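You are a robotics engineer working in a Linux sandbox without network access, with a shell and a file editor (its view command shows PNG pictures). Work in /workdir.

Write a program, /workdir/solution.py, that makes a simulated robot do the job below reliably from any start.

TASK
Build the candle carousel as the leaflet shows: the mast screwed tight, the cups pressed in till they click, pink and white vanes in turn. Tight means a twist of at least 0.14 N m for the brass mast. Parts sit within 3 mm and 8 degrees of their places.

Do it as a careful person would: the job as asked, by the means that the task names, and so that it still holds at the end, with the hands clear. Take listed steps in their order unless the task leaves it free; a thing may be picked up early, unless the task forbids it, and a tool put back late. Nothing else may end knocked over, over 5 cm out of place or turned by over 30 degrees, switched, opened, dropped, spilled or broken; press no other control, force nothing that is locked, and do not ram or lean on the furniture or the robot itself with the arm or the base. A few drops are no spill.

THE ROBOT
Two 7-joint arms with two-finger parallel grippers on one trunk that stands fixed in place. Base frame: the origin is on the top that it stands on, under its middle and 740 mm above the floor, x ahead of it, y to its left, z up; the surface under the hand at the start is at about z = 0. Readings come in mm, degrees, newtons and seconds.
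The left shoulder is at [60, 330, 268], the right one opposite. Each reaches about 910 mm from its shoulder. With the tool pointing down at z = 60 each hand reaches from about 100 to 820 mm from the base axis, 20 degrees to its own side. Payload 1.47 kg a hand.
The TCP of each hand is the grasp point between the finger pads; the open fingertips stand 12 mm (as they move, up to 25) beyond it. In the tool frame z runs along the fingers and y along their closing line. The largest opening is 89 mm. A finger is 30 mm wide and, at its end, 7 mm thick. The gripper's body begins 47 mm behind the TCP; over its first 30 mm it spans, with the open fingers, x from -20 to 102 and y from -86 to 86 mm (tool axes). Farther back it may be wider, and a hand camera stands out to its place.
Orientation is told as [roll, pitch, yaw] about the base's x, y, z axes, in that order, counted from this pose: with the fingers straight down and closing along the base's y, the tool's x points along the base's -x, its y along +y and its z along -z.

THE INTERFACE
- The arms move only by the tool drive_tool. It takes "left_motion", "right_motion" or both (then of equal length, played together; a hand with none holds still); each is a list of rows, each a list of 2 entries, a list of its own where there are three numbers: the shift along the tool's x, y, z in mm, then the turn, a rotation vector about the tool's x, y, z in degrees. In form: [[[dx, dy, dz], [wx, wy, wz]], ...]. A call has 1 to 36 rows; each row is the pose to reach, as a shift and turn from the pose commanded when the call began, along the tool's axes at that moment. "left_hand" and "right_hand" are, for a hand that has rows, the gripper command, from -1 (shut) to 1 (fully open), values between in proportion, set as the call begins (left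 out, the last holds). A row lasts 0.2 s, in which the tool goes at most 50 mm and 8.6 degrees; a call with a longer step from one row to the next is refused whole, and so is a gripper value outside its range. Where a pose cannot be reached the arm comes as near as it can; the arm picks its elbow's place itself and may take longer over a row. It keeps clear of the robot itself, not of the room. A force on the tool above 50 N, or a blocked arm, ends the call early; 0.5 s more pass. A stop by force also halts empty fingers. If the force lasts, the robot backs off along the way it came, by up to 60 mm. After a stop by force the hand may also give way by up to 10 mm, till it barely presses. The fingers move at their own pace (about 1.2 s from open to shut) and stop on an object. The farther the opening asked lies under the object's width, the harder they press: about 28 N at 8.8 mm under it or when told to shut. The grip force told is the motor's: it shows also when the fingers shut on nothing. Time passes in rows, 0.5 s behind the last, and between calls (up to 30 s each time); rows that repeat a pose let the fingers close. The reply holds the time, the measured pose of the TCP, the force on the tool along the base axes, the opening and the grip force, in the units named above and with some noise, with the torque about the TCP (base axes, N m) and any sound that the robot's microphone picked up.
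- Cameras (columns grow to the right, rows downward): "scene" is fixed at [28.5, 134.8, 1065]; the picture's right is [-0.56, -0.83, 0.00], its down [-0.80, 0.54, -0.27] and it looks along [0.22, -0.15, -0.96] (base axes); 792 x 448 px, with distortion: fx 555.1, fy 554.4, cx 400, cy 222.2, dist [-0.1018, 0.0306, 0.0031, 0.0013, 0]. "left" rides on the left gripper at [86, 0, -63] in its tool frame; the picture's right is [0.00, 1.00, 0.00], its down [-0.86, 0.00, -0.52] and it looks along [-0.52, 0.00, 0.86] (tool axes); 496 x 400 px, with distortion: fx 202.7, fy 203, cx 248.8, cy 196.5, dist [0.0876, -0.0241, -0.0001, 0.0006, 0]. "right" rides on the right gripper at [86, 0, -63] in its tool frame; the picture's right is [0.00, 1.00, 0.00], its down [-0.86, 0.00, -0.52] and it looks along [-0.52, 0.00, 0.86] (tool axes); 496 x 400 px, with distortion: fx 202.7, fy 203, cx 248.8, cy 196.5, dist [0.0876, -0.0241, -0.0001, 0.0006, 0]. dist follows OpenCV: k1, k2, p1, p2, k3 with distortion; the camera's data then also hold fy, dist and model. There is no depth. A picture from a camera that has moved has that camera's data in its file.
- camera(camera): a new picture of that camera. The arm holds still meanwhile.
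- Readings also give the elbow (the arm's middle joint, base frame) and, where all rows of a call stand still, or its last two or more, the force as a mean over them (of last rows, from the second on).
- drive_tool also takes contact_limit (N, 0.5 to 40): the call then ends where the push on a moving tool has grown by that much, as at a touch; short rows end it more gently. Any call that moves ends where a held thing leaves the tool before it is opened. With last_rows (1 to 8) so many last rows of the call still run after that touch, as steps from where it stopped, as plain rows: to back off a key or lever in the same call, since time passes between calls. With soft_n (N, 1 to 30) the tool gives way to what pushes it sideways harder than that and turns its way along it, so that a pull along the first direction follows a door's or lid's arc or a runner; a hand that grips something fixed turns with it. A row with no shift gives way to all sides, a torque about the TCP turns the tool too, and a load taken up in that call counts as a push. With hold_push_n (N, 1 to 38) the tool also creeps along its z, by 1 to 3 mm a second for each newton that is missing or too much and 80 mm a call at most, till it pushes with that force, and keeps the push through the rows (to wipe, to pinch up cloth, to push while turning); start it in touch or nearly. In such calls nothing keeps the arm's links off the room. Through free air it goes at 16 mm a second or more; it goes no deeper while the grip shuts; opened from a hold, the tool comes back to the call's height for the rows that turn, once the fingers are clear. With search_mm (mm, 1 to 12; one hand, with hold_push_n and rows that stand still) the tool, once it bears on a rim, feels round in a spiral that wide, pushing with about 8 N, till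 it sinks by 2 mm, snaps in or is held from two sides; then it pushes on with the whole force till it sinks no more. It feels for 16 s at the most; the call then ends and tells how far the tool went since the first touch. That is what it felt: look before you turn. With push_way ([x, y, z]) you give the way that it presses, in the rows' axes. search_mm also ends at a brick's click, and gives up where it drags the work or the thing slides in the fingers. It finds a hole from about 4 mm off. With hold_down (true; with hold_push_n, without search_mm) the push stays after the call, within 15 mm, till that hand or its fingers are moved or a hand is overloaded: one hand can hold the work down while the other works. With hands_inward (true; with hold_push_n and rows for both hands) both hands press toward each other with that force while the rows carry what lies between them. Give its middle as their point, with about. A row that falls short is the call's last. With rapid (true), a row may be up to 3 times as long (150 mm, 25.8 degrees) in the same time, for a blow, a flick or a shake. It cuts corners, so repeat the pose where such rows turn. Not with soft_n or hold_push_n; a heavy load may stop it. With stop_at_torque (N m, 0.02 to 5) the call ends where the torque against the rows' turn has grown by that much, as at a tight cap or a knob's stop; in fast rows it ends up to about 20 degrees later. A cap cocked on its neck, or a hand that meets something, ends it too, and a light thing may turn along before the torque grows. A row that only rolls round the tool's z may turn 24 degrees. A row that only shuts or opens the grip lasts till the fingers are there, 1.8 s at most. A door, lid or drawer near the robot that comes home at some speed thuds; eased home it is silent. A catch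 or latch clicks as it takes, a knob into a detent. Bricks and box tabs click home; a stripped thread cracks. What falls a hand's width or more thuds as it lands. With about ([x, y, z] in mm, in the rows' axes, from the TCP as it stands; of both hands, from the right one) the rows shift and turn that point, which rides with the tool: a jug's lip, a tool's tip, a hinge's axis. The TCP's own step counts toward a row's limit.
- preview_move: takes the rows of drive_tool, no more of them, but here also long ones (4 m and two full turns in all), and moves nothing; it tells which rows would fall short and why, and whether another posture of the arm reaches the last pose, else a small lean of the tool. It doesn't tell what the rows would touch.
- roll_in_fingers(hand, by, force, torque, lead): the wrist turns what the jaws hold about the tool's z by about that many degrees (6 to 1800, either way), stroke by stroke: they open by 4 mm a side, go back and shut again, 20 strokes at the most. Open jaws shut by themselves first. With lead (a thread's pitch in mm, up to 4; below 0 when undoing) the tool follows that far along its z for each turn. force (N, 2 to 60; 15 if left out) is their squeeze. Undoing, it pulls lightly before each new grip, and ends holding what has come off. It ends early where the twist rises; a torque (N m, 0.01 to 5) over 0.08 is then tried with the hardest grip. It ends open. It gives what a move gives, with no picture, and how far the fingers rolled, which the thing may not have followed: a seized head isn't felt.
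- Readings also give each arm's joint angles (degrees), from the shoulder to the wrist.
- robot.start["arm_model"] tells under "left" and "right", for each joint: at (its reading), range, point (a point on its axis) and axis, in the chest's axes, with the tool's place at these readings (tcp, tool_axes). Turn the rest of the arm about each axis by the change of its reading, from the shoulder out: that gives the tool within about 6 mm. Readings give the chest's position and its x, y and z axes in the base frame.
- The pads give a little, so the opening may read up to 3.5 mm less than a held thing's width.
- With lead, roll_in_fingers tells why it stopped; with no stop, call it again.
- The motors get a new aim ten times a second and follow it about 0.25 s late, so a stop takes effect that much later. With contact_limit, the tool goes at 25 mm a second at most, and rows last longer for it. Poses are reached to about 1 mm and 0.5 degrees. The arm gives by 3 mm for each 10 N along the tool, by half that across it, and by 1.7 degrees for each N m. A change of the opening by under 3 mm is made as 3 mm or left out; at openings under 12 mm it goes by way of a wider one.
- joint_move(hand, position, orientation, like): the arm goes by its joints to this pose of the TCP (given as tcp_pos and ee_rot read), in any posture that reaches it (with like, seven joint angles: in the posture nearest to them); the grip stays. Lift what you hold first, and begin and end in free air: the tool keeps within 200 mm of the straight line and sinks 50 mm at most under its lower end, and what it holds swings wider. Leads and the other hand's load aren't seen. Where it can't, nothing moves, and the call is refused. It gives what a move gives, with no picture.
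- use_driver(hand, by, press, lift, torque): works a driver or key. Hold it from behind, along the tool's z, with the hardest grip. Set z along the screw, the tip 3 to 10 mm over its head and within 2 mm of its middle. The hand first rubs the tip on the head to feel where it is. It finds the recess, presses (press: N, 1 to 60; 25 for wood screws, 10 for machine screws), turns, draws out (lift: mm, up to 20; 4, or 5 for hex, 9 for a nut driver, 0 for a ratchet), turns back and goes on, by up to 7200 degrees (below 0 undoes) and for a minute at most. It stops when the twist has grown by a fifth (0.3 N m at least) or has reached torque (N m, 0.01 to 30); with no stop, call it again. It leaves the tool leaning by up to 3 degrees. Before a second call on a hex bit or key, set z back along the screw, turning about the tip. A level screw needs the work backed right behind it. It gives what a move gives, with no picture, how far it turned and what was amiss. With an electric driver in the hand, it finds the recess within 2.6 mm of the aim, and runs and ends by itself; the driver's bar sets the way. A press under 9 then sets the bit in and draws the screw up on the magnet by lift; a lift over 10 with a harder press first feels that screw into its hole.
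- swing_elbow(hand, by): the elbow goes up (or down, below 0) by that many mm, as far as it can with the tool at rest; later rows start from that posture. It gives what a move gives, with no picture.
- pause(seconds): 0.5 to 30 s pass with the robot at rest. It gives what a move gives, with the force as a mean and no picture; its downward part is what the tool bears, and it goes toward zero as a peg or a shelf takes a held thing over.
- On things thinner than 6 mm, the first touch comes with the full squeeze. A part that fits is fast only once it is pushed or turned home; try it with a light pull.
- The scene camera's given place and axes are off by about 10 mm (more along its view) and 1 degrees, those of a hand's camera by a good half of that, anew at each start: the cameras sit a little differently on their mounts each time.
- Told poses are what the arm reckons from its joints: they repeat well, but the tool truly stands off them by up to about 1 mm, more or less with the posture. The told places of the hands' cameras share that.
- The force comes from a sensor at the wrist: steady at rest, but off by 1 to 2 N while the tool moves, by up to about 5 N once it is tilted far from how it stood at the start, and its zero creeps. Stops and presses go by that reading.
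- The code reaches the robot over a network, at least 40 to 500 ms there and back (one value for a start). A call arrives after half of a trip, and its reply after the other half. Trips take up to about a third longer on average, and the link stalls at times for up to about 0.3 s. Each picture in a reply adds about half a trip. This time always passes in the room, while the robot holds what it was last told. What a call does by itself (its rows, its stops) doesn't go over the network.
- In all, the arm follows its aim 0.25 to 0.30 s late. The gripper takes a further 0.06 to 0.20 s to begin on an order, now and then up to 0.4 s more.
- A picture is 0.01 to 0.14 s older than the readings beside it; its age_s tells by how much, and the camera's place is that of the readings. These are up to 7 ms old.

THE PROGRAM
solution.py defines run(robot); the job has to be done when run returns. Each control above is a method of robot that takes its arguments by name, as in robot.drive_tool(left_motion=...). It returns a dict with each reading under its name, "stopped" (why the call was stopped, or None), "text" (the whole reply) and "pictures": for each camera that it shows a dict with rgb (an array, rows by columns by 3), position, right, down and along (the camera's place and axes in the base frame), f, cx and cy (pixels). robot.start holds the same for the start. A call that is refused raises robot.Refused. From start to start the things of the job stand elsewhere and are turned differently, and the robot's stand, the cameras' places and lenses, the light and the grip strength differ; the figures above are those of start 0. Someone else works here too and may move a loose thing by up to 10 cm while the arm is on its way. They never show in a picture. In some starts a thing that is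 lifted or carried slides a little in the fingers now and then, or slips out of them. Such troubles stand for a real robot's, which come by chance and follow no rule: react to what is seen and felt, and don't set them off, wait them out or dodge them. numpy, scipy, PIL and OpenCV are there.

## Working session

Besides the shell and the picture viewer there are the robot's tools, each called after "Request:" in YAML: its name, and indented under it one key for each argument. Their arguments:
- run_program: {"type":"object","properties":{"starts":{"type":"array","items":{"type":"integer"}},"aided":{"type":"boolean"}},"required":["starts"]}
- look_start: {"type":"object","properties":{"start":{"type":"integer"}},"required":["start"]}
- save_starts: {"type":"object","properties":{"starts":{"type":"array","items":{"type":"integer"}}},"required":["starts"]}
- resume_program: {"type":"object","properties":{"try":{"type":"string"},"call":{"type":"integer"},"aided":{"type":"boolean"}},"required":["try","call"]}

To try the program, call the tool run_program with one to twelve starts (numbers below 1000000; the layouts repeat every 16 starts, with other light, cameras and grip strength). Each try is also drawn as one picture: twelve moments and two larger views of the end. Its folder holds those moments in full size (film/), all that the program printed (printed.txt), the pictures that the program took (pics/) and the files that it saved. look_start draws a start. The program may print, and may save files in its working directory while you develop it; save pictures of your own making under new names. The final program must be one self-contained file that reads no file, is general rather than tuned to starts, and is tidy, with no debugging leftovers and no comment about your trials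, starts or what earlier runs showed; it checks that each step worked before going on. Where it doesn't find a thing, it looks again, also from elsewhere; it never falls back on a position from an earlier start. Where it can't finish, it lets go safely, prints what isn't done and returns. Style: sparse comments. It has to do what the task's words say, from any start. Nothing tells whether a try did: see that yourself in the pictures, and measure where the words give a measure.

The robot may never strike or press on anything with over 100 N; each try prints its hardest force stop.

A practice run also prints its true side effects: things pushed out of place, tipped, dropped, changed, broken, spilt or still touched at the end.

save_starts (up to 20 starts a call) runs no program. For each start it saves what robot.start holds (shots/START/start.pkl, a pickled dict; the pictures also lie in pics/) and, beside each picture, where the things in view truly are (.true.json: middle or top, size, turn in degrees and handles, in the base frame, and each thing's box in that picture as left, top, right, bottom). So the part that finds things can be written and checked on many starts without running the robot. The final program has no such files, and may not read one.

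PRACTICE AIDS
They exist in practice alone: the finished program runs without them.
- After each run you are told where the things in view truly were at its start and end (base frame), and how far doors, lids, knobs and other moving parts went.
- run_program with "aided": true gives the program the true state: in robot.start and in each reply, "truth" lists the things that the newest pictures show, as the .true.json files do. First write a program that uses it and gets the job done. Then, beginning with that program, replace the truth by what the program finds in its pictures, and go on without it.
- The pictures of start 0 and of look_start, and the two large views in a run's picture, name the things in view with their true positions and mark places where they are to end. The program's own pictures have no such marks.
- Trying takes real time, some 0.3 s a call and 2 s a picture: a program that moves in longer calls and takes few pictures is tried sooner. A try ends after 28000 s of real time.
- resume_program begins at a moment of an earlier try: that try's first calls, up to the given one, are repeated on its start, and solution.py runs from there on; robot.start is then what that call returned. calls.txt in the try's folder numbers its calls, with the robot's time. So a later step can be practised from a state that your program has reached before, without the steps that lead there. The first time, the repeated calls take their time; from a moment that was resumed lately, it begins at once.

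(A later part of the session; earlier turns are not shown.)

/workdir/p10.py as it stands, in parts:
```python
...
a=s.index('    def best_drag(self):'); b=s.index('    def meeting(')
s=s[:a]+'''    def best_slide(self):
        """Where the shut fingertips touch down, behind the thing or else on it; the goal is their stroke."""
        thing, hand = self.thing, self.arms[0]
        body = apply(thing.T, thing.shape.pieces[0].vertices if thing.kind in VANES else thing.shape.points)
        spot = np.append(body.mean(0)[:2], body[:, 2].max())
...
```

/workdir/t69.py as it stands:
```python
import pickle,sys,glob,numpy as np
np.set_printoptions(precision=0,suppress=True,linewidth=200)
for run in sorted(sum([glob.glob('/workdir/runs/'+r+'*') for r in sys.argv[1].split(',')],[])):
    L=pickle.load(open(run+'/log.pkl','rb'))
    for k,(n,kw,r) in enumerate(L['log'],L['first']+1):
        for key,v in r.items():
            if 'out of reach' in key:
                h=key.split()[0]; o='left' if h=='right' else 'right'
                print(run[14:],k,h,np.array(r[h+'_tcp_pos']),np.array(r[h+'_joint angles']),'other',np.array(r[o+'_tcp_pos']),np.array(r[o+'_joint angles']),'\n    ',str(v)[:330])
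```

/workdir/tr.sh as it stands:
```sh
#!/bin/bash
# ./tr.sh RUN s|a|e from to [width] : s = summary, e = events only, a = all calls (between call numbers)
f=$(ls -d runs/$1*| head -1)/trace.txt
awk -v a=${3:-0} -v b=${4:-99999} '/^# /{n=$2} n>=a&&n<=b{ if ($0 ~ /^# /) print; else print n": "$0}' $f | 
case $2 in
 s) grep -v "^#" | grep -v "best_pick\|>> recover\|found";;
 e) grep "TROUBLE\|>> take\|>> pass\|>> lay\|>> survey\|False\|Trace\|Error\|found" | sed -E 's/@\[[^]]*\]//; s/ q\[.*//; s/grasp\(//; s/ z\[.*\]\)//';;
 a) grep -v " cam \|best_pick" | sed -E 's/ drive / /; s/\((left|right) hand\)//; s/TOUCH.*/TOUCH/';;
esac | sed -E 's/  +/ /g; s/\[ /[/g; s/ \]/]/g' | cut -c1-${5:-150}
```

```bash
cd /workdir && ./tr.sh 055_start41 s 560 800 130 | grep -v "in_place\|track base" | head -62; ./tr.sh 055_start41 a 474 480 150
```

```text
568: ==== step at call 568 mount a candle cpu 146
573: track candle@[349.8 525.5 41.5] t3 y-10 q0.70 True TRUE [1.2 0.5 -2.5] t0 y-92
573: >> take candle@[349.8 525.5 41.5] t3 y-10 q0.70 choice(0.7 left grasp(w13 z[-0. -0. -1.] y[0.7 -0.7 0.]) tilt3 q[-33 -3 0 150
576: track candle@[350.8 525.2 43.] t0 y-10 q0.63 True TRUE [0.2 0.8 -4.] t0 y-92
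584: grip [0. 0. 0.7] [-0. -0.1 0.] chg 0.4/0.0 q0.46 TRUE [0. 0.7 -5.] t0 y-92
584: >> put left choice(1.0 left tilt0 q[24 -24 0 165 0 39 17])
586: grip [0. 0. 1.7] [0. -0.1 -0.] chg 1.1/0.0 q0.42 TRUE [0.1 0.3 -6.1] t0 y-133
586: track cup@[314.9 217.2 26.] t0 y-112 q0.58 True 
588: grip [0. -0.3 -0.1] [0. -0.1 -0.] chg 1.9/0.0 q0.46 TRUE [0.2 0.9 -3.9] t0 y-133
588: track cup@[314.9 217.1 26.] t0 y-112 q0.67 True 
596: sink candle aim [0. -0.] at [0.6 0.2 -0.1] IN cam [1. 1.]
606: ==== step at call 606 mount a candle cpu 150
614: track candle@[351.2 565.7 43.] t0 y3 q0.60 True TRUE [0.8 0.3 -4.] t0 y-92
614: >> take candle@[351.2 565.7 43.] t0 y3 q0.60 choice(0.8 left grasp(w13 z[-0. -0. -1.] y[0.7 0.7 0.]) tilt0 q[-39 -1 0 148 0 3
618: track candle@[352.1 565.8 43.] t0 y3 q0.61 True TRUE [-0.1 0.2 -4.] t0 y-92
626: grip [-0.2 -0.1 1.4] [-0. -0. -0.] chg 1.8/0.0 q0.43 TRUE [0. 0.5 -6.7] t1 y-92
626: >> put left choice(0.4 left tilt0 q[6 -27 0 168 0 40 -75])
629: grip [-0.2 -0.1 -0.3] [0. -0. -0.] chg 1.7/0.0 q0.50 TRUE [0.7 -0.2 -5.] t1 y49
629: track cup@[323.9 299.1 26.] t0 y-142 q0.67 True TRUE [0.1 -0.1 -0.] t0 y142
631: grip [-0.2 -0.3 -0.3] [0. -0. 0.] chg 0.3/0.0 q0.56 TRUE [0.9 -0.2 -4.7] t1 y49
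631: track cup@[323.9 299.3 26.] t0 y-142 q0.69 True TRUE [0.1 -0.3 -0.] t0 y142
638: sink candle aim [-0. -0.] at [-0.1 0.1 11.4] miss cam [-1. 1.]
640: grip [-0.2 -0.2 -0.1] [0. 0. 0.] chg 0.2/0.0 q0.51 TRUE [0.2 -0.5 -4.4] t0 y49
640: track cup@[324.2 299.1 26.] t0 y-142 q0.68 True TRUE [-0.2 -0.1 -0.] t0 y142
645: @@ DROP candle at [324.8 299.5 83.2] r58
649: sink candle aim [0.2 -0.7] at [-0. -1.5 17.4] miss cam [-1. 1.]
651: grip [3.7 -0.4 -4.] [0. 0. 0.] chg 3.9/0.0 q0.56 TRUE [0.6 -5.1 -18.4] t1 y54
651: track cup@[324. 299. 26.] t0 y-142 q0.60 True TRUE [-0. 0. -0.] t0 y142
658: sink candle aim [0. -0.] at [-0.7 0.1 16.1] miss cam [-1. 1.]
660: grip [7. -0.3 -6.6] [0. 0. 0.] chg 3.3/0.0 q0.50 TRUE [1.5 -6. -16.2] t5 y54
660: track cup@[324.1 299. 26.] t0 y-142 q0.62 True TRUE [-0.1 0. -0.] t0 y142
667: sink candle aim [0. -0.] at [-1.5 0.2 14.3] miss cam [-1. 1.]
669: grip [7. -0.6 -6.1] [0. 0. 0.] chg 0.6/0.0 q0.44 TRUE [0.8 -6.2 -18.4] t5 y57
669: track cup@[322.6 293.8 26.] t0 y-142 q0.58 True TRUE [0.4 -0.8 1.] t0 y143
676: sink candle aim [0.5 -0.] at [-0.1 -0.9 15.5] miss cam [-1. 1.]
678: grip [7. -0.3 -5.9] [0. 0. 0.] chg 0.4/0.0 q0.50 TRUE [0.7 -5.3 -19.1] t6 y56
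678: track cup@[322.4 293.9 26.] t0 y-142 q0.57 True TRUE [-0.4 -0.9 1.] t0 y146
685: sink candle aim [0.5 0.7] at [-0.6 0.4 17.6] miss cam [-1. 1.]
687: >> lay_down left
693: !! TROUBLE in put the candle does not go in
693: ==== step at call 693 mount a candle cpu 155
693: >> survey
739: track candle@[440.4 24.4 38.7] t0 y2 q0.47 True TRUE [0.6 -0.4 -1.7] t0 y2
739: >> take candle@[440.4 24.4 38.7] t0 y2 q0.47 choice(0.8 left grasp(w13 z[-0. -0. -1.] y[-0.7 -0.7 0.]) tilt0 q[39 17 0 124 0 
742: track candle@[440.3 24.6 38.6] t0 y2 q0.48 True TRUE [0.7 -0.6 -1.6] t0 y2
750: grip [0.4 -0.3 2.5] [0. -0.1 -0.] chg 2.2/0.0 q0.49 TRUE [1.5 -0.3 -4.2] t1 y2
750: >> put left choice(0.4 left tilt0 q[9 -27 0 168 0 40 -58])
754: grip [0.4 -0.2 2.4] [0. -0.1 -0.] chg 0.1/0.0 q0.51 TRUE [1.1 -0.2 -4.5] t0 y-22
754: track cup@[322.1 293.8 26.] t0 y-142 q0.71 True TRUE [-0.1 -0.8 1.] t0 y147
756: grip [0.4 -0.3 2.4] [0. -0.1 -0.] chg 0.2/0.0 q0.53 TRUE [1. 0.3 -4.1] t0 y-22
756: track cup@[322. 293.9 26.] t0 y-142 q0.73 True TRUE [0. -0.9 1.] t0 y147
762: sink candle aim [0. 0.] at [0.2 -0. 0.9] IN cam [1. -1.]
772: ==== step at call 772 mount a hub cpu 174
782: track hub@[126.7 36.6 45.1] t0 y60 q0.90 True TRUE [0.3 0.4 0.9] t0 y60
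782: >> take hub@[126.7 36.6 45.1] t0 y60 q0.90 choice(1.1 right grasp(w16 z[-0. -0. -1.] y[-1. 0. 0.]) tilt0 q[80 -3 0 148 0 35 1
785: track hub@[126.6 36.6 45.1] t0 y60 q0.90 True TRUE [0.4 0.4 0.9] t0 y60
793: grip [0. -0.2 1.] [-0. -0.3 0.] chg 1.3/0.0 q0.78 TRUE [0.2 1.1 -0.5] t0 y60
793: >> put right choice(0.0 right tilt0 q[63 40 0 61 0 80 -21])
799: grip [0. 0.1 0.7] [-0. -0.3 0.] chg 0.4/0.0 q0.66 TRUE [-0.2 0.2 0.9] t0 y173
# 474 L 4 hold_pu=10 t1045 [323.6 298.8 53.3] [0 0 98] F [-4.5 0.1 10.3] g 18.8
# 475 L 8 contact=3 t1046 [323.6 298.8 53.] [0 0 98] F [-0.3 0.2 0.5] g 18.8 stopped in row 2 : TOUCH
# 476 L 6 hold_pu=26 t1048 [323.6 298.9 50.1] [0 0 98] F [-12.4 1.2 27.7] g 18.8 heard: snap
# 477 L 3 t1050 [323.6 298.9 50.2] [0 0 98] F [-0.6 0.3 0.5] g 18.8
# 478 L 2 left_ha=-0.36 t1051 [323.5 298.9 50.1] [0 0 98] F [-0.2 0.1 0.4] g 28.8
# 479 L 6 t1053 [323.5 299.3 69.5] [0 0 98] F [-0.1 0. 0.4] g 28.8
# 480 L 4 t1055 [323.1 299.4 100.6] [0 0 98] F [-0.5 0.1 0.2] g 28.8
480: ==== step at call 480 mount a candle cpu 136
```

```bash
cd /workdir && ./tr.sh 055_start40 s 560 1100 140 | grep -E "@@|TROUBLE|>> (take|lay|pass|slide)" | head -40; python t69.py 055_start40 | cut -c1-250 | tail -5
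```

```text
569: >> take candle@[320.8 442.1 43.] t0 y0 q0.63 choice(0.7 left grasp(w13 z[-0. -0. -1.] y[0.9 0.5 0.]) tilt0 q[-23 -19 0 166 0 33 97]) 
588: @@ DROP candle at [367.9 158.1 90.] r59
590: !! TROUBLE in put the candle left the fingers
645: >> take candle@[319.1 481.8 43.] t0 y2 q0.61 choice(0.6 left grasp(w13 z[-0. -0. -1.] y[0.9 0.5 0.]) tilt0 q[-30 -15 0 162 0 32 92]) 
679: @@ DROP candle at [386.1 274. 87.4] r58
693: @@ DROP candle at [385.9 273.7 83.6] r58
695: !! TROUBLE in put the candle left the fingers
741: >> take candle@[318.2 521.8 43.] t0 y-0 q0.60 choice(5.4 left grasp(w13 z[-0. -0. -1.] y[0.7 0.7 0.]) tilt0 q[-37 -11 0 158 0 32 98]) 
794: >> take candle@[406.4 355.5 7.4] t91 y119 q0.80 choice(14.3 left grasp(w13 z[0.7 -0.6 -0.3] y[-0.5 -0.8 0.4]) tilt20 q[-10 8 0 144 18 4
805: >> lay_down left
811: !! TROUBLE in step the candle has to be taken afresh
857: >> take candle@[180.7 168.4 6.6] t92 y48 q0.67 choice(15.1 left grasp(w13 z[-0.9 0.2 0.3] y[-0.3 -0.8 -0.4]) tilt20 q[45 -5 0 160 12 44
868: >> lay_down left
872: !! TROUBLE in step the candle has to be taken afresh
926: >> take candle@[481.5 75.9 6.7] t91 y56 q0.87 choice(20.6 right grasp(w13 z[-0.7 -0. 0.7] y[0. 1. 0.]) tilt41 q[56 31 -3 117 -78 33 124
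941: >> pass_over right grasp(w13 z[0.4 -0.1 -0.9] y[0.3 1. -0.])
996: >> take hub@[168.8 -57.3 33.6] t0 y12 q0.88 choice(1.3 left grasp(w16 z[-0. -0. -1.] y[0.5 0.9 0.]) tilt0 q[74 3 0 142 0 34 -124]) 
1034: >> take pink vane@[291.7 119.1 12.1] t91 y-1 q0.78 choice(9.0 left grasp(w2 z[-0.3 -0.8 -0.5] y[0. 0.5 -0.9]) tilt31 q[52 17 -1 130 -1
1045: >> pass_over left grasp(w12 z[-0. -0. -1.] y[0. 1. 0.])
1094: >> take white vane@[397.8 -13. 24.8] t89 y-99 q0.77 choice(9.5 right grasp(w2 z[0. 0.9 0.5] y[0. -0.5 0.9]) tilt32 q[53 12 -1 138 -60 
     row 2 (row 2: the arm would meet the other arm; short by 6.0 mm and 0.0 degrees)
055_start40 1229 left [197. -15.  92.] [ 71.  25.  15. 114. -29.  87.  62.] other [ 330. -650.  419.] [-47.  -9.  -2.  95.  -0.  94. -40.] 
     row 1 (row 1: the arm would meet the other arm; short by 6.0 mm and 0.0 degrees)
055_start40 1230 left [197. -15.  92.] [ 71.  25.  15. 114. -29.  87.  62.] other [ 330. -650.  419.] [-47.  -9.  -2.  95.  -0.  94. -40.] 
     row 1 (row 1: the arm would meet the other arm; short by 4.0 mm and 0.0 degrees)
```

```bash
cd /workdir && ./mk.sh && python - <<'E'
import ast,re,collections
src=open('solution.py').read(); tree=ast.parse(src)
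names=collections.Counter(re.findall(r'[A-Za-z_][A-Za-z_0-9]*',src))
defs=[n.name for n in ast.walk(tree) if isinstance(n,(ast.FunctionDef,ast.ClassDef))]
tops=[t.id for n in tree.body if isinstance(n,ast.Assign) for x in n.targets for t in ast.walk(x) if isinstance(t,ast.Name)]
attrs={n.attr for n in ast.walk(tree) if isinstance(n,ast.Attribute) and isinstance(n.ctx,ast.Store)}
loads={n.attr for n in ast.walk(tree) if isinstance(n,ast.Attribute) and isinstance(n.ctx,ast.Load)}
print('unused',[d for d in defs+tops if names[d]<2],attrs-loads)
for f in ast.walk(tree):
    if isinstance(f,ast.FunctionDef):
        st={n.id for n in ast.walk(f) if isinstance(n,ast.Name) and isinstance(n.ctx,ast.Store)}|{a.arg for a in f.args.args}
        ld={n.id for n in ast.walk(f) if isinstance(n,ast.Name) and isinstance(n.ctx,ast.Load)}
        if st-ld-{'_','self'}: print(f.name,st-ld-{'_','self'})
L=src.split('\n'); print(len(L),collections.Counter(len(l)//10*10 for l in L if len(l)>120))
E
cat src/10_kin.py; sed -n 1,149p src/30_vision.py
```

```text
unused ['on_plane'] set()
2308 Counter({120: 32, 130: 20, 140: 6})


# ---------------------------------------------------------------- arm kinematics

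class Chain:
    """Kinematics of one arm; every method works on a batch of postures."""

    def __init__(self, start, hand):
        model = start["arm_model"][hand]
        chest = pose(start["chest position"], np.array(start["chest axes"]).T)
        self.zero = np.array(model["at"], float)
        self.low, self.high = np.array(model["range"], float).T
        self.low[3] = 26  # the robot takes a straighter elbow for stretched
        self.points = apply(chest, model["point"])
        self.axes = unit(np.array(model["axis"]) @ chest[:3, :3].T)
        self.tool = tcp_of(start, hand)
        self.shoulder = self.points[0]
        self.skew = np.array([np.cross(np.eye(3), a) for a in self.axes])

    def forward(self, q):
        """Tool poses, and the joints' places and axes."""
        turn = np.radians(np.atleast_2d(q) - self.zero)
        n = len(turn)
        R, t = np.tile(np.eye(3), (n, 1, 1)), np.zeros((n, 3))
        places, axes = np.empty((n, 7, 3)), np.empty((n, 7, 3))
        for i, (K, p) in enumerate(zip(self.skew, self.points)):
            places[:, i], axes[:, i] = R @ p + t, R @ self.axes[i]
            a = turn[:, i, None, None]
            R = R @ (np.eye(3) + np.sin(a) * K + (1 - np.cos(a)) * (K @ K))
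            t = places[:, i] - R @ p
        T = np.tile(np.eye(4), (n, 1, 1))
        T[:, :3, :3], T[:, :3, 3] = R @ self.tool[:3, :3], R @ self.tool[:3, 3] + t
        return T, places, axes

    def margin(self, q):
        return np.minimum(q - self.low, self.high - q).min(-1)

    def refine(self, goals, q, steps=40, relax=False):
        """Damped least squares; with relax the spare joint eases toward an upright elbow, off the limits."""
        q = np.array(q, float)
        upright = np.array([0, 0, 1.0, 0, 0.1, 0, 0])
        low, high = np.minimum(self.low + 1, q), np.maximum(self.high - 1, q)
        for step in range(steps + 1):
            T, places, axes = self.forward(q)
            spin = Rotation.from_matrix(goals[:, :3, :3] @ T[:, :3, :3].transpose(0, 2, 1))
            error = np.hstack([(goals[:, :3, 3] - T[:, :3, 3]) / 300, spin.as_rotvec()])
            if step == steps:
                return q, np.abs(error).max(1) < 0.003
            J = np.concatenate([np.cross(axes, T[:, None, :3, 3] - places) / 300, axes], 2)
            pinv = J @ np.linalg.inv(J.transpose(0, 2, 1) @ J + 1e-3 * np.eye(6))
            move = (pinv @ error[..., None])[..., 0]
            if relax and step < steps - 6:
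                edge = np.maximum(self.low + 35 - q, 0) - np.maximum(q - self.high + 35, 0)
                wish = np.radians(1.5 * edge - 0.3 * upright * q)
                move += wish - (pinv @ (J.transpose(0, 2, 1) @ wish[..., None]))[..., 0]
            move *= np.minimum(1, 0.5 / (np.abs(move).max(1, keepdims=True) + 1e-9))
            q = np.clip(q + np.degrees(move), low, high)

    def seeds(self, goal):
        wrist = goal[:3, 3] - 200 * goal[:3, 2]
        swing = np.clip(bearing(wrist - self.shoulder) * np.sign(self.axes[0][2]), -150, 150)
        plain = goal[2, 2] < -0.9 and norm(wrist - self.shoulder) > 260
        bends = [(0, 70)] if plain else [(0, 70), (80, 60), (-80, 60), (0, -30), (150, 40), (-150, 40)]
        return [[swing, -10, 0, 115, a, b, c] for a, b in bends for c in (-115, 0, 115)]

    def postures(self, goals):
        """For each goal, the postures that reach it, the easiest first."""
        if not goals:
            return []
        seeds = [self.seeds(g) for g in goals]
        owner = np.repeat(np.arange(len(goals)), [len(s) for s in seeds])
        q, ok = self.refine(np.array(goals)[owner], np.concatenate(seeds), relax=True)
        cost = self.strain(q)
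        found = [[] for _ in goals]
        for i in np.argsort(cost):
            if ok[i] and all(np.abs(q[i] - other).max() > 20 for other in found[owner[i]]):
                found[owner[i]].append(q[i])
        return found

    def strain(self, q):
        q = np.atleast_2d(q)
        near = np.maximum(30 - np.minimum(q - self.low, self.high - q), 0) * [1, 1, 1, 0.4, 1, 1, 1]
        straight = np.maximum(50 - q[:, 3], 0) + 0.5 * np.maximum(15 - np.abs(q[:, 5]), 0)
        flipped = np.maximum(np.abs(q[:, 4]) - 105, 0) + 0.5 * np.maximum(-q[:, 5], 0)
        return (near ** 2).sum(1) / 100 + straight ** 2 / 100 + flipped / 8 + (q[:, 2] / 45) ** 2 + (q[:, 4] / 100) ** 2

    def follow(self, q, path):
        """Postures along a list of poses, with the least joint motion; None where the arm cannot stay on it."""
        out = []
        for T in path:
            nxt, ok = self.refine(T[None], [q], steps=5)
            if not ok[0] or np.abs(nxt[0] - q).max() > 35:
                return None
            q = nxt[0]
            out.append(q)
        return np.array(out)


# ---------------------------------------------------------------- seeing

def ramp(x, start, end):
    return np.clip((x - start) / (end - start), 0, 1)


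def band(x, low, high, soft):
    return np.minimum(ramp(x, low - soft, low + soft), ramp(x, high + soft, high - soft))


def colour_score(name, a, b, light):
    """0..1 from log(R/G), log(B/G) and log(G), all taken against the green mat."""
    grain = b + 1.7 * (a - 0.4) - 0.2 * (light + 0.3)
    terms = {
        "mat": lambda: (band(0.83 * a + 0.55 * b, -0.13, 0.085, 0.03), band(0.83 * b - 0.55 * a, -0.08, 0.08, 0.03)),
        "white": lambda: (band(0.83 * a + 0.55 * b, 0.095, 0.32, 0.03), band(0.83 * b - 0.55 * a, -0.085, 0.08, 0.03),
                          ramp(light, -0.85, -0.6)),
        "pale": lambda: (band(a, 0.07, 0.31, 0.03), band(b, -0.03, 0.26, 0.03), ramp(light, -0.95, -0.7)),
        "pink": lambda: (band(a, 0.36, 1.1, 0.08), ramp(b - 0.12 * a, 0.06, 0.14), ramp(light, -1.5, -1.2)),
        "red": lambda: (ramp(a, 0.7, 0.95), band(b, -0.35, 0.22, 0.06)),
        "brass": lambda: (band(a, 0.17, 1.0, 0.06), ramp(b, -0.42, -0.62)),
        "gilt": lambda: (band(a, 0.17, 1.0, 0.06), ramp(b, -0.1, -0.22)),
        "wood": lambda: (band(a, 0.23, 0.75, 0.06), ramp(grain, -0.06, -0.14), band(b, -0.58, -0.05, 0.04)),
        "walnut": lambda: (band(a, 0.29, 0.68, 0.06), ramp(grain, -0.15, -0.07), ramp(b, 0.15, 0.07), ramp(light, 0.25, 0.1)),
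        "green": lambda: (ramp(a, -0.08, -0.17), ramp(b, -0.06, -0.15)),
        "black": lambda: (ramp(light, -0.55, -0.8), band(a, 0.0, 0.33, 0.04), band(b, -0.04, 0.35, 0.04)),
    }
    return functools.reduce(np.minimum, terms[name]()).astype(np.float32)


def sample(image, uv):
    uv = np.asarray(uv, np.float32)
    return cv2.remap(image, uv[..., 0], uv[..., 1], cv2.INTER_LINEAR, borderMode=cv2.BORDER_REPLICATE)


class Eye:
    """What is learnt about one camera: its mounting error and its colour cast."""

    def __init__(self):
        self.fix = np.eye(4)
        self.cast = np.array([-0.2, -0.18, 4.9])


class View:
    def __init__(self, picture, eye, tool=None, gap=None):
        axes = np.column_stack([picture["right"], picture["down"], picture["along"]])
        self.told = pose(picture["position"], Rotation.from_matrix(axes).as_matrix())
        self.eye, self.tool, self.gap = eye, tool, gap
        self.rgb = np.asarray(picture["rgb"], np.uint8)
        self.size = np.array(self.rgb.shape[1::-1])
        self.focal = np.array([picture["f"], picture.get("fy", picture["f"])], float)
        self.middle = np.array([picture["cx"], picture["cy"]], float)
        self.dist = np.array(picture.get("dist", np.zeros(5)), float)
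        self.scores = {}
        tones = self.tones()[::3, ::3].reshape(-1, 3)
        cast = eye.cast
        for width in (0.11, 0.07, 0.05):
            mat = (np.abs(tones[:, :2] - cast[:2]) < width).all(1) & (tones[:, 2] > 4)
            if mat.mean() < 0.08:
                break
            cast = np.median(tones[mat], axis=0)
        self.cast = eye.cast = cast
        self.blind = self.own_hand()

    @property
    def camera(self):
        return self.told @ self.eye.fix

    def tones(self):
        log = np.log(cv2.GaussianBlur(self.rgb.astype(np.float32), (0, 0), 0.7) + 4)
        log[..., 0] -= log[..., 1]
        log[..., 2] -= log[..., 1]
        return log[..., [0, 2, 1]]

    def score(self, name):
        """The colour's score for each pixel, 0 to 255."""
        if name not in self.scores:
            a, b, light = np.moveaxis(self.tones() - self.cast.astype(np.float32), 2, 0)
            self.scores[name] = (255 * colour_score(name, a, b, light)).astype(np.uint8)
        return self.scores[name]

    def near(self, name):
        """The best score within two pixels."""
        if (name,) not in self.scores:
            self.scores[name,] = cv2.dilate(self.score(name), np.ones((5, 5)))
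        return self.scores[name,]

    def own_hand(self):
        blind = np.zeros(self.rgb.shape[:2], np.uint8)
        if self.tool is not None:
            pads, links = fingers(round(self.gap))
            zone = cv2.dilate(self.draw(pads.pieces + links.pieces, self.tool), np.ones((31, 31), np.uint8))
            dark = cv2.morphologyEx((self.score("black") > 110).astype(np.uint8), cv2.MORPH_OPEN, np.ones((3, 3), np.uint8))
            blind = cv2.morphologyEx(dark & zone, cv2.MORPH_CLOSE, np.ones((5, 5), np.uint8))
            blind |= cv2.erode(self.draw(links.pieces, self.tool), np.ones((21, 21), np.uint8))
            blind |= self.draw([box((-19, 30), (-52, 52), (-60, -44))], self.tool)
        return cv2.dilate(blind, np.ones((3, 3), np.uint8))

    def behind(self, things, thing):
        """This view, blind where the other things stand before that one."""
        eye, view = self.camera[:3, 3], copy.copy(self)
        ray = thing.centre - eye
        for other in things:
            aside = norm(np.cross(other.centre - eye, unit(ray)))
            nearer = thing.shape.flat or norm(other.centre - eye) < norm(ray) or other.host is thing and other.kind in VANES
            if nearer and other is not thing and not other.shape.flat and aside < other.shape.radius + thing.shape.radius:
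                view.blind = view.blind | self.draw(other.shape.pieces, other.T)
        return view

    def pixels(self, flat):
        k1, k2, p1, p2, k3 = self.dist
        x, y = np.clip(flat[..., 0], -5, 5), np.clip(flat[..., 1], -5, 5)
        r = np.minimum(x * x + y * y, 2.6)
        grow = 1 + r * (k1 + r * (k2 + r * k3))
        bent = [x * grow + 2 * p1 * x * y + p2 * (r + 2 * x * x), y * grow + p1 * (r + 2 * y * y) + 2 * p2 * x * y]
        return np.stack(bent, -1) * self.focal + self.middle

    def flatten(self, pts):
        local = apply(inv(self.camera), pts)
        return local[..., :2] / np.maximum(local[..., 2:], 1), local[..., 2]

    def project(self, pts):
        return self.pixels(self.flatten(pts)[0])

    def shows(self, uv, border=3):
        inside = ((uv > border) & (uv < self.size - 1 - border)).all(-1)
        col, row = np.moveaxis(np.clip(uv + 0.5, 0, self.size - 1).astype(int), -1, 0)
        return inside & (self.blind[row, col] == 0)

    def on_plane(self, uv, z):
        K = np.array([[self.focal[0], 0, self.middle[0]], [0, self.focal[1], self.middle[1]], [0, 0, 1]])
        flat = cv2.undistortPoints(np.asarray(uv, float).reshape(-1, 1, 2), K, self.dist)[:, 0]
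        rays = np.column_stack([flat, np.ones(len(flat))]) @ self.camera[:3, :3].T
        origin = self.camera[:3, 3]
        return origin + rays * ((z - origin[2]) / np.minimum(rays[:, 2:], -0.05))

    def draw(self, pieces, T):
        mask = np.zeros(self.rgb.shape[:2], np.uint8)
        steps = np.linspace(0, 1, 6)[:, None, None]
        for piece in pieces:
            flat, depth = self.flatten(apply(T, piece.vertices))
            if depth.max() > 5:
                hull = cv2.convexHull(flat.astype(np.float32))[:, 0]
                edge = (hull + steps * (np.roll(hull, -1, 0) - hull)).transpose(1, 0, 2).reshape(-1, 2)
                cv2.fillPoly(mask, [np.round(self.pixels(edge) * 8).astype(np.int32)], 1, shift=3)
        return mask
```

```bash
cd /workdir && wc -l src/*.py && cat mk.sh && cat src/00_geom.py src/10_kin.py src/20_shapes.py
```

```text
   117 src/00_geom.py
    96 src/10_kin.py
   190 src/20_shapes.py
   303 src/30_vision.py
   213 src/35_find.py
    83 src/40_room.py
   386 src/50_arm.py
   306 src/60_plan.py
   613 src/70_build.py
  2307 total
#!/bin/bash
# ./mk.sh            -> clean program;  ./mk.sh "{cfg}" -> dev build
cd /workdir
if [ -z "$1" ]; then cat src/*.py > solution.py; else (cat src/*.py; echo "CFG = $1"; cat devrun.py) > solution.py; fi
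python -c "import ast;ast.parse(open('solution.py').read())"
"""Builds the candle carousel with two arms, guided by the hand cameras."""
import collections
import contextlib
import copy
import functools
import itertools
import math

import cv2
import numpy as np
from numpy.linalg import inv
from scipy import ndimage
from scipy.spatial import ConvexHull
from scipy.spatial.transform import Rotation

HANDS = ("left", "right")
DOWN = np.diag([-1.0, 1.0, -1.0])
EX, EY, EZ = np.eye(3)


# ---------------------------------------------------------------- geometry

def unit(v):
    v = np.asarray(v, float)
    return v / (np.linalg.norm(v, axis=-1, keepdims=True) + 1e-12)


def norm(v):
    return float(np.linalg.norm(v))


def rot(axis, degrees):
    return cv2.Rodrigues(unit(axis) * math.radians(degrees))[0]


def rotvec(R):
    return Rotation.from_matrix(R).as_rotvec(degrees=True)


def pose(p=(0, 0, 0), R=None):
    T = np.eye(4)
    T[:3, 3] = p
    if R is not None:
        T[:3, :3] = R
    return T


def apply(T, pts):
    return np.asarray(pts, float) @ T[:3, :3].T + T[:3, 3]


def nudge(x):
    """Pose from a shift (mm) and a rotation vector (degrees)."""
    return pose(x[:3], cv2.Rodrigues(np.radians(np.asarray(x[3:6], float)))[0])


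def shifted(T, d):
    return pose(T[:3, 3] + np.asarray(d, float), T[:3, :3])


def backed(T, distance):
    return shifted(T, -distance * T[:3, 2])


def raised(T, height):
    return shifted(T, EZ * max(height - T[2, 3], 0))


def levelled(T):
    return pose(T[:3, 3], rot(EZ, bearing(T[:3, 0])))


def apart(A, B):
    return norm(A[:3, 3] - B[:3, 3]), norm(rotvec(A[:3, :3].T @ B[:3, :3]))


def blend(A, B, s):
    w = np.radians(rotvec(A[:3, :3].T @ B[:3, :3]))
    return pose(A[:3, 3] + s * (B[:3, 3] - A[:3, 3]), A[:3, :3] @ cv2.Rodrigues(w * s)[0])


def line(A, B, step, turn):
    distance, angle = apart(A, B)
    count = int(max(distance / step, angle / turn)) + 1
    return [blend(A, B, k / count) for k in range(1, count + 1)]


def frame(z, y):
    z = unit(z)
    y = unit(np.asarray(y, float) - np.dot(y, z) * z)
    return np.column_stack([np.cross(y, z), y, z])


def angle_between(a, b):
    return math.degrees(math.acos(np.clip(np.dot(unit(a), unit(b)), -1, 1)))


def heading(degrees):
    return np.array([math.cos(math.radians(degrees)), math.sin(math.radians(degrees)), 0.0])


def bearing(v):
    return math.degrees(math.atan2(v[1], v[0]))


def wrap(a, period=360.0):
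    return (a + period / 2) % period - period / 2


def tool_down(yaw, pitch=0.0):
    """Tool axes; a pitch above 0 swings the camera's view toward straight down."""
    return rot(EZ, yaw) @ rot(EY, pitch) @ DOWN


def tcp_of(reading, hand):
    R = Rotation.from_euler("xyz", reading[hand + "_ee_rot"], degrees=True).as_matrix()
    return pose(reading[hand + "_tcp_pos"], R @ DOWN)


# ---------------------------------------------------------------- arm kinematics

class Chain:
    """Kinematics of one arm; every method works on a batch of postures."""

    def __init__(self, start, hand):
        model = start["arm_model"][hand]
        chest = pose(start["chest position"], np.array(start["chest axes"]).T)
        self.zero = np.array(model["at"], float)
        self.low, self.high = np.array(model["range"], float).T
        self.low[3] = 26  # the robot takes a straighter elbow for stretched
        self.points = apply(chest, model["point"])
        self.axes = unit(np.array(model["axis"]) @ chest[:3, :3].T)
        self.tool = tcp_of(start, hand)
        self.shoulder = self.points[0]
        self.skew = np.array([np.cross(np.eye(3), a) for a in self.axes])

    def forward(self, q):
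        """Tool poses, and the joints' places and axes."""
        turn = np.radians(np.atleast_2d(q) - self.zero)
        n = len(turn)
        R, t = np.tile(np.eye(3), (n, 1, 1)), np.zeros((n, 3))
        places, axes = np.empty((n, 7, 3)), np.empty((n, 7, 3))
        for i, (K, p) in enumerate(zip(self.skew, self.points)):
            places[:, i], axes[:, i] = R @ p + t, R @ self.axes[i]
            a = turn[:, i, None, None]
            R = R @ (np.eye(3) + np.sin(a) * K + (1 - np.cos(a)) * (K @ K))
            t = places[:, i] - R @ p
        T = np.tile(np.eye(4), (n, 1, 1))
        T[:, :3, :3], T[:, :3, 3] = R @ self.tool[:3, :3], R @ self.tool[:3, 3] + t
        return T, places, axes

    def margin(self, q):
        return np.minimum(q - self.low, self.high - q).min(-1)

    def refine(self, goals, q, steps=40, relax=False):
        """Damped least squares; with relax the spare joint eases toward an upright elbow, off the limits."""
        q = np.array(q, float)
        upright = np.array([0, 0, 1.0, 0, 0.1, 0, 0])
        low, high = np.minimum(self.low + 1, q), np.maximum(self.high - 1, q)
        for step in range(steps + 1):
            T, places, axes = self.forward(q)
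            spin = Rotation.from_matrix(goals[:, :3, :3] @ T[:, :3, :3].transpose(0, 2, 1))
            error = np.hstack([(goals[:, :3, 3] - T[:, :3, 3]) / 300, spin.as_rotvec()])
            if step == steps:
                return q, np.abs(error).max(1) < 0.003
            J = np.concatenate([np.cross(axes, T[:, None, :3, 3] - places) / 300, axes], 2)
            pinv = J @ np.linalg.inv(J.transpose(0, 2, 1) @ J + 1e-3 * np.eye(6))
            move = (pinv @ error[..., None])[..., 0]
            if relax and step < steps - 6:
                edge = np.maximum(self.low + 35 - q, 0) - np.maximum(q - self.high + 35, 0)
                wish = np.radians(1.5 * edge - 0.3 * upright * q)
                move += wish - (pinv @ (J.transpose(0, 2, 1) @ wish[..., None]))[..., 0]
            move *= np.minimum(1, 0.5 / (np.abs(move).max(1, keepdims=True) + 1e-9))
            q = np.clip(q + np.degrees(move), low, high)

    def seeds(self, goal):
        wrist = goal[:3, 3] - 200 * goal[:3, 2]
        swing = np.clip(bearing(wrist - self.shoulder) * np.sign(self.axes[0][2]), -150, 150)
        plain = goal[2, 2] < -0.9 and norm(wrist - self.shoulder) > 260
        bends = [(0, 70)] if plain else [(0, 70), (80, 60), (-80, 60), (0, -30), (150, 40), (-150, 40)]
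        return [[swing, -10, 0, 115, a, b, c] for a, b in bends for c in (-115, 0, 115)]

    def postures(self, goals):
        """For each goal, the postures that reach it, the easiest first."""
        if not goals:
            return []
        seeds = [self.seeds(g) for g in goals]
        owner = np.repeat(np.arange(len(goals)), [len(s) for s in seeds])
        q, ok = self.refine(np.array(goals)[owner], np.concatenate(seeds), relax=True)
        cost = self.strain(q)
        found = [[] for _ in goals]
        for i in np.argsort(cost):
            if ok[i] and all(np.abs(q[i] - other).max() > 20 for other in found[owner[i]]):
                found[owner[i]].append(q[i])
        return found

    def strain(self, q):
        q = np.atleast_2d(q)
        near = np.maximum(30 - np.minimum(q - self.low, self.high - q), 0) * [1, 1, 1, 0.4, 1, 1, 1]
        straight = np.maximum(50 - q[:, 3], 0) + 0.5 * np.maximum(15 - np.abs(q[:, 5]), 0)
        flipped = np.maximum(np.abs(q[:, 4]) - 105, 0) + 0.5 * np.maximum(-q[:, 5], 0)
        return (near ** 2).sum(1) / 100 + straight ** 2 / 100 + flipped / 8 + (q[:, 2] / 45) ** 2 + (q[:, 4] / 100) ** 2

    def follow(self, q, path):
        """Postures along a list of poses, with the least joint motion; None where the arm cannot stay on it."""
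        out = []
        for T in path:
            nxt, ok = self.refine(T[None], [q], steps=5)
            if not ok[0] or np.abs(nxt[0] - q).max() > 35:
                return None
            q = nxt[0]
            out.append(q)
        return np.array(out)


# ---------------------------------------------------------------- shapes

class Piece:
    """A convex solid of one colour."""

    def __init__(self, vertices, colour=None):
        self.vertices, self.colour = np.asarray(vertices, float), colour
        self.hull = ConvexHull(self.vertices)
        self.planes = np.unique(self.hull.equations.round(4), axis=0)
        self.low, self.high = self.vertices.min(0), self.vertices.max(0)

    def distance(self, pts):
        return (pts @ self.planes[:, :3].T + self.planes[:, 3]).max(1)

    def surface(self, spacing):
        pts = []
        for a, b, c in self.vertices[self.hull.simplices]:
            n = int(max(norm(a - b), norm(b - c), norm(c - a)) / spacing * 1.5) + 1
            u, v = np.nonzero(np.add.outer(np.arange(n + 1), np.arange(n + 1)) <= n)
            pts.append(a + np.outer(u / n, b - a) + np.outer(v / n, c - a))
        pts = np.concatenate([self.vertices] + pts)
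        return pts[np.unique(np.floor(pts / spacing), axis=0, return_index=True)[1]]


class Shape:
    """Convex pieces, and flat dark marks (holes, slots) on faces that look along +z."""

    def __init__(self, pieces, marks=(), period=360, spacing=4.0):
        self.pieces, self.marks, self.period, self.spacing = pieces, marks, period, spacing
        corners = np.concatenate([p.vertices for p in pieces])
        self.low, self.high = corners.min(0), corners.max(0)
        self.centre = (self.low + self.high) / 2
        self.radius = np.linalg.norm(corners - self.centre, axis=1).max()
        self.flat = min(self.high[:2] - self.low[:2]) > 150
        self.colours = sorted({p.colour for p in pieces if p.colour})

    def points(self):
        return np.concatenate([p.surface(self.spacing) for p in self.pieces])

    def probes(self):
        """A few evenly spread points of each colour."""
        found = {}
        for colour in self.colours:
            pts = np.concatenate([p.surface(self.radius / 14) for p in self.pieces if p.colour == colour])
            picked, gaps = [], np.linalg.norm(pts - self.centre, axis=1)
            for _ in range(48 // len(self.colours)):
                picked.append(pts[gaps.argmax()])
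                gaps = np.minimum(gaps, np.linalg.norm(pts - picked[-1], axis=1))
            found[colour] = np.array(picked)
        return found

    def distance(self, pts, reach=20.0):
        out = np.full(len(pts), reach, float)
        for p in self.pieces:
            near = np.flatnonzero(((pts > p.low - reach) & (pts < p.high + reach)).all(1))
            out[near] = np.minimum(out[near], p.distance(pts[near]))
        return out


class Solid:
    """A shape at a pose."""

    def __init__(self, shape, T):
        self.shape, self.T = shape, T

    @property
    def centre(self):
        return apply(self.T, self.shape.centre)

    def distance(self, pts, reach=20.0):
        return self.shape.distance(apply(inv(self.T), pts), reach)


def box(x, y, z, colour=None):
    return Piece(list(itertools.product(x, y, z)), colour)


def ring(r, z, at=(0, 0), sides=24):
    a = np.arange(sides) * 2 * math.pi / sides
    return np.column_stack([at[0] + r * np.cos(a), at[1] + r * np.sin(a), np.full(sides, float(z))])


def turned(profile, colour=None, at=(0, 0), sides=24):
    return Piece(np.concatenate([ring(r, z, at, sides) for r, z in profile]), colour)


@functools.lru_cache(maxsize=None)
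def ball(radius):
    return Shape([turned([(radius * math.cos(a), radius * math.sin(a)) for a in (-1.3, -0.65, 0, 0.65, 1.3)], sides=10)])


def slab(length, width, height, corner, colour):
    outline = [(sx * (length / 2 - corner + corner * math.cos(a)), sy * (width / 2 - corner + corner * math.sin(a)))
               for sx in (-1, 1) for sy in (-1, 1) for a in (0, 0.52, 1.05, 1.57)]
    return Piece([(x, y, z) for x, y in outline for z in (0, height)], colour)


TRAY_TOP, RAIL_TOP, BASE_TOP, HOLE_RADIUS, BOSS_TOP, MAST_TOP = 12.0, 28.0, 22.0, 58.0, 30.0, 160.0
CUP_STEM, CUP_FLOOR, CUP_TOP = 9.0, 12.5, 26.0
HUB_BORE, HUB_FACE, SLOT_RADIUS, PEG_LENGTH = 24.0, 42.0, 30.0, 14.0
BLADE = pose([0, 0, 14.0], rot(EX, 30))
BLADE_EDGE = [(6, 3.8), (44, 16.0), (51, 15.9), (57, 15.2), (62, 12.4), (65.7, 6.0)]


def vane(colour):
    """Origin under the block, the peg toward -z and the blade toward +x."""
    blade = apply(BLADE, [(u, s * v, w) for u, v in BLADE_EDGE for s in (-1, 1) for w in (-1, 1)])
    block, peg = ([(s * x, t * y, z) for x, y, z in sections for s in (-1, 1) for t in (-1, 1)] for sections in (
        ((5, 5, 0), (6, 6, 1.1), (6, 6, 22)), ((3.2, 1.5, -PEG_LENGTH), (4, 1.95, 0.8 - PEG_LENGTH), (4, 1.95, 0))))
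    return Shape([Piece(part, colour) for part in (block, peg, blade)], spacing=3)


def pads():
    """The fully open fingers as the hand's own camera sees them."""
    faces = [(14.1, 44.4, 10.2), (15, 47.8, 12.3), (15, 52.3, 12.3)]
    corners = [(s * u, y, z) for x, y, tip in faces for u, z in ((x, -40), (x, tip - 2), (x - 2, tip)) for s in (-1, 1)]
    return Shape([Piece(np.array(corners) * [1, s, 1], "black") for s in (-1, 1)])


SLOT = np.array([(SLOT_RADIUS + x, y, HUB_FACE) for x, y in ((-4.8, -2.8), (4.8, -2.8), (4.8, 2.8), (-4.8, 2.8))])
SHAPES = {
    "base": Shape([turned([(79.5, 2), (79.5, 20.3), (78, BASE_TOP)], "wood", sides=72), turned([(3, BASE_TOP), (3, 33)], sides=8)],
                  [ring(5.35, BASE_TOP, HOLE_RADIUS * heading(a)) for a in (0, 90, 180, 270)], 90, 12),
    "mast": Shape([turned([(12, 0), (12, BOSS_TOP)], "brass"), turned([(4, BOSS_TOP), (4, 128)], "brass", sides=16),
                   turned([(3.5, 128), (3, MAST_TOP - 4), (0.5, MAST_TOP)], sides=12)], period=0),
    "deck": Shape([turned([(28.7, 0), (28.7, 12)], "green", sides=48)]
                  + [turned([(7.2, 25), (6.1, 29), (3.2, 32.3)], "red", 19.1 * heading(a), 16) for a in (0, 120, 240)],
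                  [ring(4.35, 12)], 120),
    "cup": Shape([turned([(4.7, 0), (4.7, 10.5)], "brass", sides=16),
                  turned([(8, 10.5), (14.6, 11.5), (14.6, 12.5)], "brass", sides=32),
                  turned([(9.7, 12.5), (9.7, CUP_TOP)], "gilt")], [ring(7.95, CUP_TOP)], 0, 3),
    "candle": Shape([turned([(6.5, 0), (6.5, 65), (2, 73)], "red"), turned([(1, 73), (1, 81)], sides=4)], period=0),
    "hub": Shape([turned([(39.8, 25.5), (39.8, HUB_FACE)], "wood", sides=60), turned([(8, 0), (8, 25.5)]),
                  turned([(8, HUB_FACE), (8, 61), (6.5, 65), (3, 67.5)], "wood")],
                 [SLOT @ rot(EZ, a).T for a in range(0, 360, 60)], 60, 5),
    "pink vane": vane("pink"),
    "white vane": vane("white"),
    "held white vane": vane("pale"),
    "candle tray": Shape([slab(255.4, 183, TRAY_TOP, 8, "walnut")], period=180, spacing=20),
    "vane tray": Shape([slab(271.3, 211.4, TRAY_TOP, 8, "walnut"), turned([(13.5, 12), (13.5, 34.5)], "wood", (-87.5, 0), 12)]
                       + [box((-13.7, 122), (y - 8.5, y + 8.5), (TRAY_TOP, RAIL_TOP), "wood") for y in (90.3, -16.4)], spacing=20),
    "pads": pads(),
}


def rotor_shape(vanes):
    """The hub with these vanes in it."""
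    hub = SHAPES["hub"]
    pieces = [Piece(apply(v.seat, p.vertices), p.colour) for v in vanes for p in v.shape.pieces[::2]]
    slots = [m for m in hub.marks if all(norm(m.mean(0) - v.seat[:3, 3]) > 5 for v in vanes)]
    shape = Shape(hub.pieces + pieces, slots, 360 if vanes else hub.period)
    shape.centre = hub.centre
    return shape


def finger_swing(gap):
    return math.asin((gap / 2 - 8.9) / 55)


def finger_tip(gap):
    """How far the fingertips stand beyond the TCP."""
    return 55 * math.cos(finger_swing(gap)) - 30


@functools.lru_cache(maxsize=None)
def fingers(gap):
    inner, tip, swing = gap / 2, finger_tip(gap), finger_swing(gap)
    bulge = [(35 + r * math.sin(swing + a), -91 + r * math.cos(swing + a)) for r, a in ((61, 0.25), (55, 0.52), (28, 0.9))]
    pieces, links = [], []
    for s in (-1, 1):
        pieces += [box((-15.3, 15.3), (s * inner, s * (inner + 7.7)), (tip - 41, tip)),
                   box((-8.5, 8.5), (s * (inner + 7.7), s * (inner + 14)), (tip - 41, tip - 8))]
        root = [(inner + 1, tip - 41), (inner + 15, tip - 39), (12, -76), (35, -85)]
        links += [Piece([(x, s * y, z) for y, z in root for x in (-15, 15)]),
                  Piece([(x, s * y, z) for y, z in root[1:] + bulge for x in (-7, 7)])]
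    return Shape(pieces, spacing=3.5), Shape(links, spacing=9)


def hand_body(camera):
    """Palm, wrist and camera in the tool frame; camera is that camera's pose there."""
    sections = ((22, 50, -46), (31, 52, -80), (38, 47, -145))
    palm = [(a * x * u, b * y * v, z) for x, y, z in sections for u, v in ((1, 0.5), (0.7, 1)) for a in (-1, 1) for b in (-1, 1)]
    eye = apply(camera, list(itertools.product((-15, 15), (-15, 15), (-32, 2))))
    strut = [p + d for p in (apply(camera, [0, 0, -18]), np.array([34.0, 0, -119])) for d in itertools.product((-6, 6), repeat=3)]
    return Shape([Piece(palm), turned([(39, -145), (39, -200)], sides=12), box((-57, -28), (-17, 17), (-116, -78)),
                  box((-11, 11), (-56, 56), (-173, -150)), Piece(eye), Piece(strut)], spacing=9)
```

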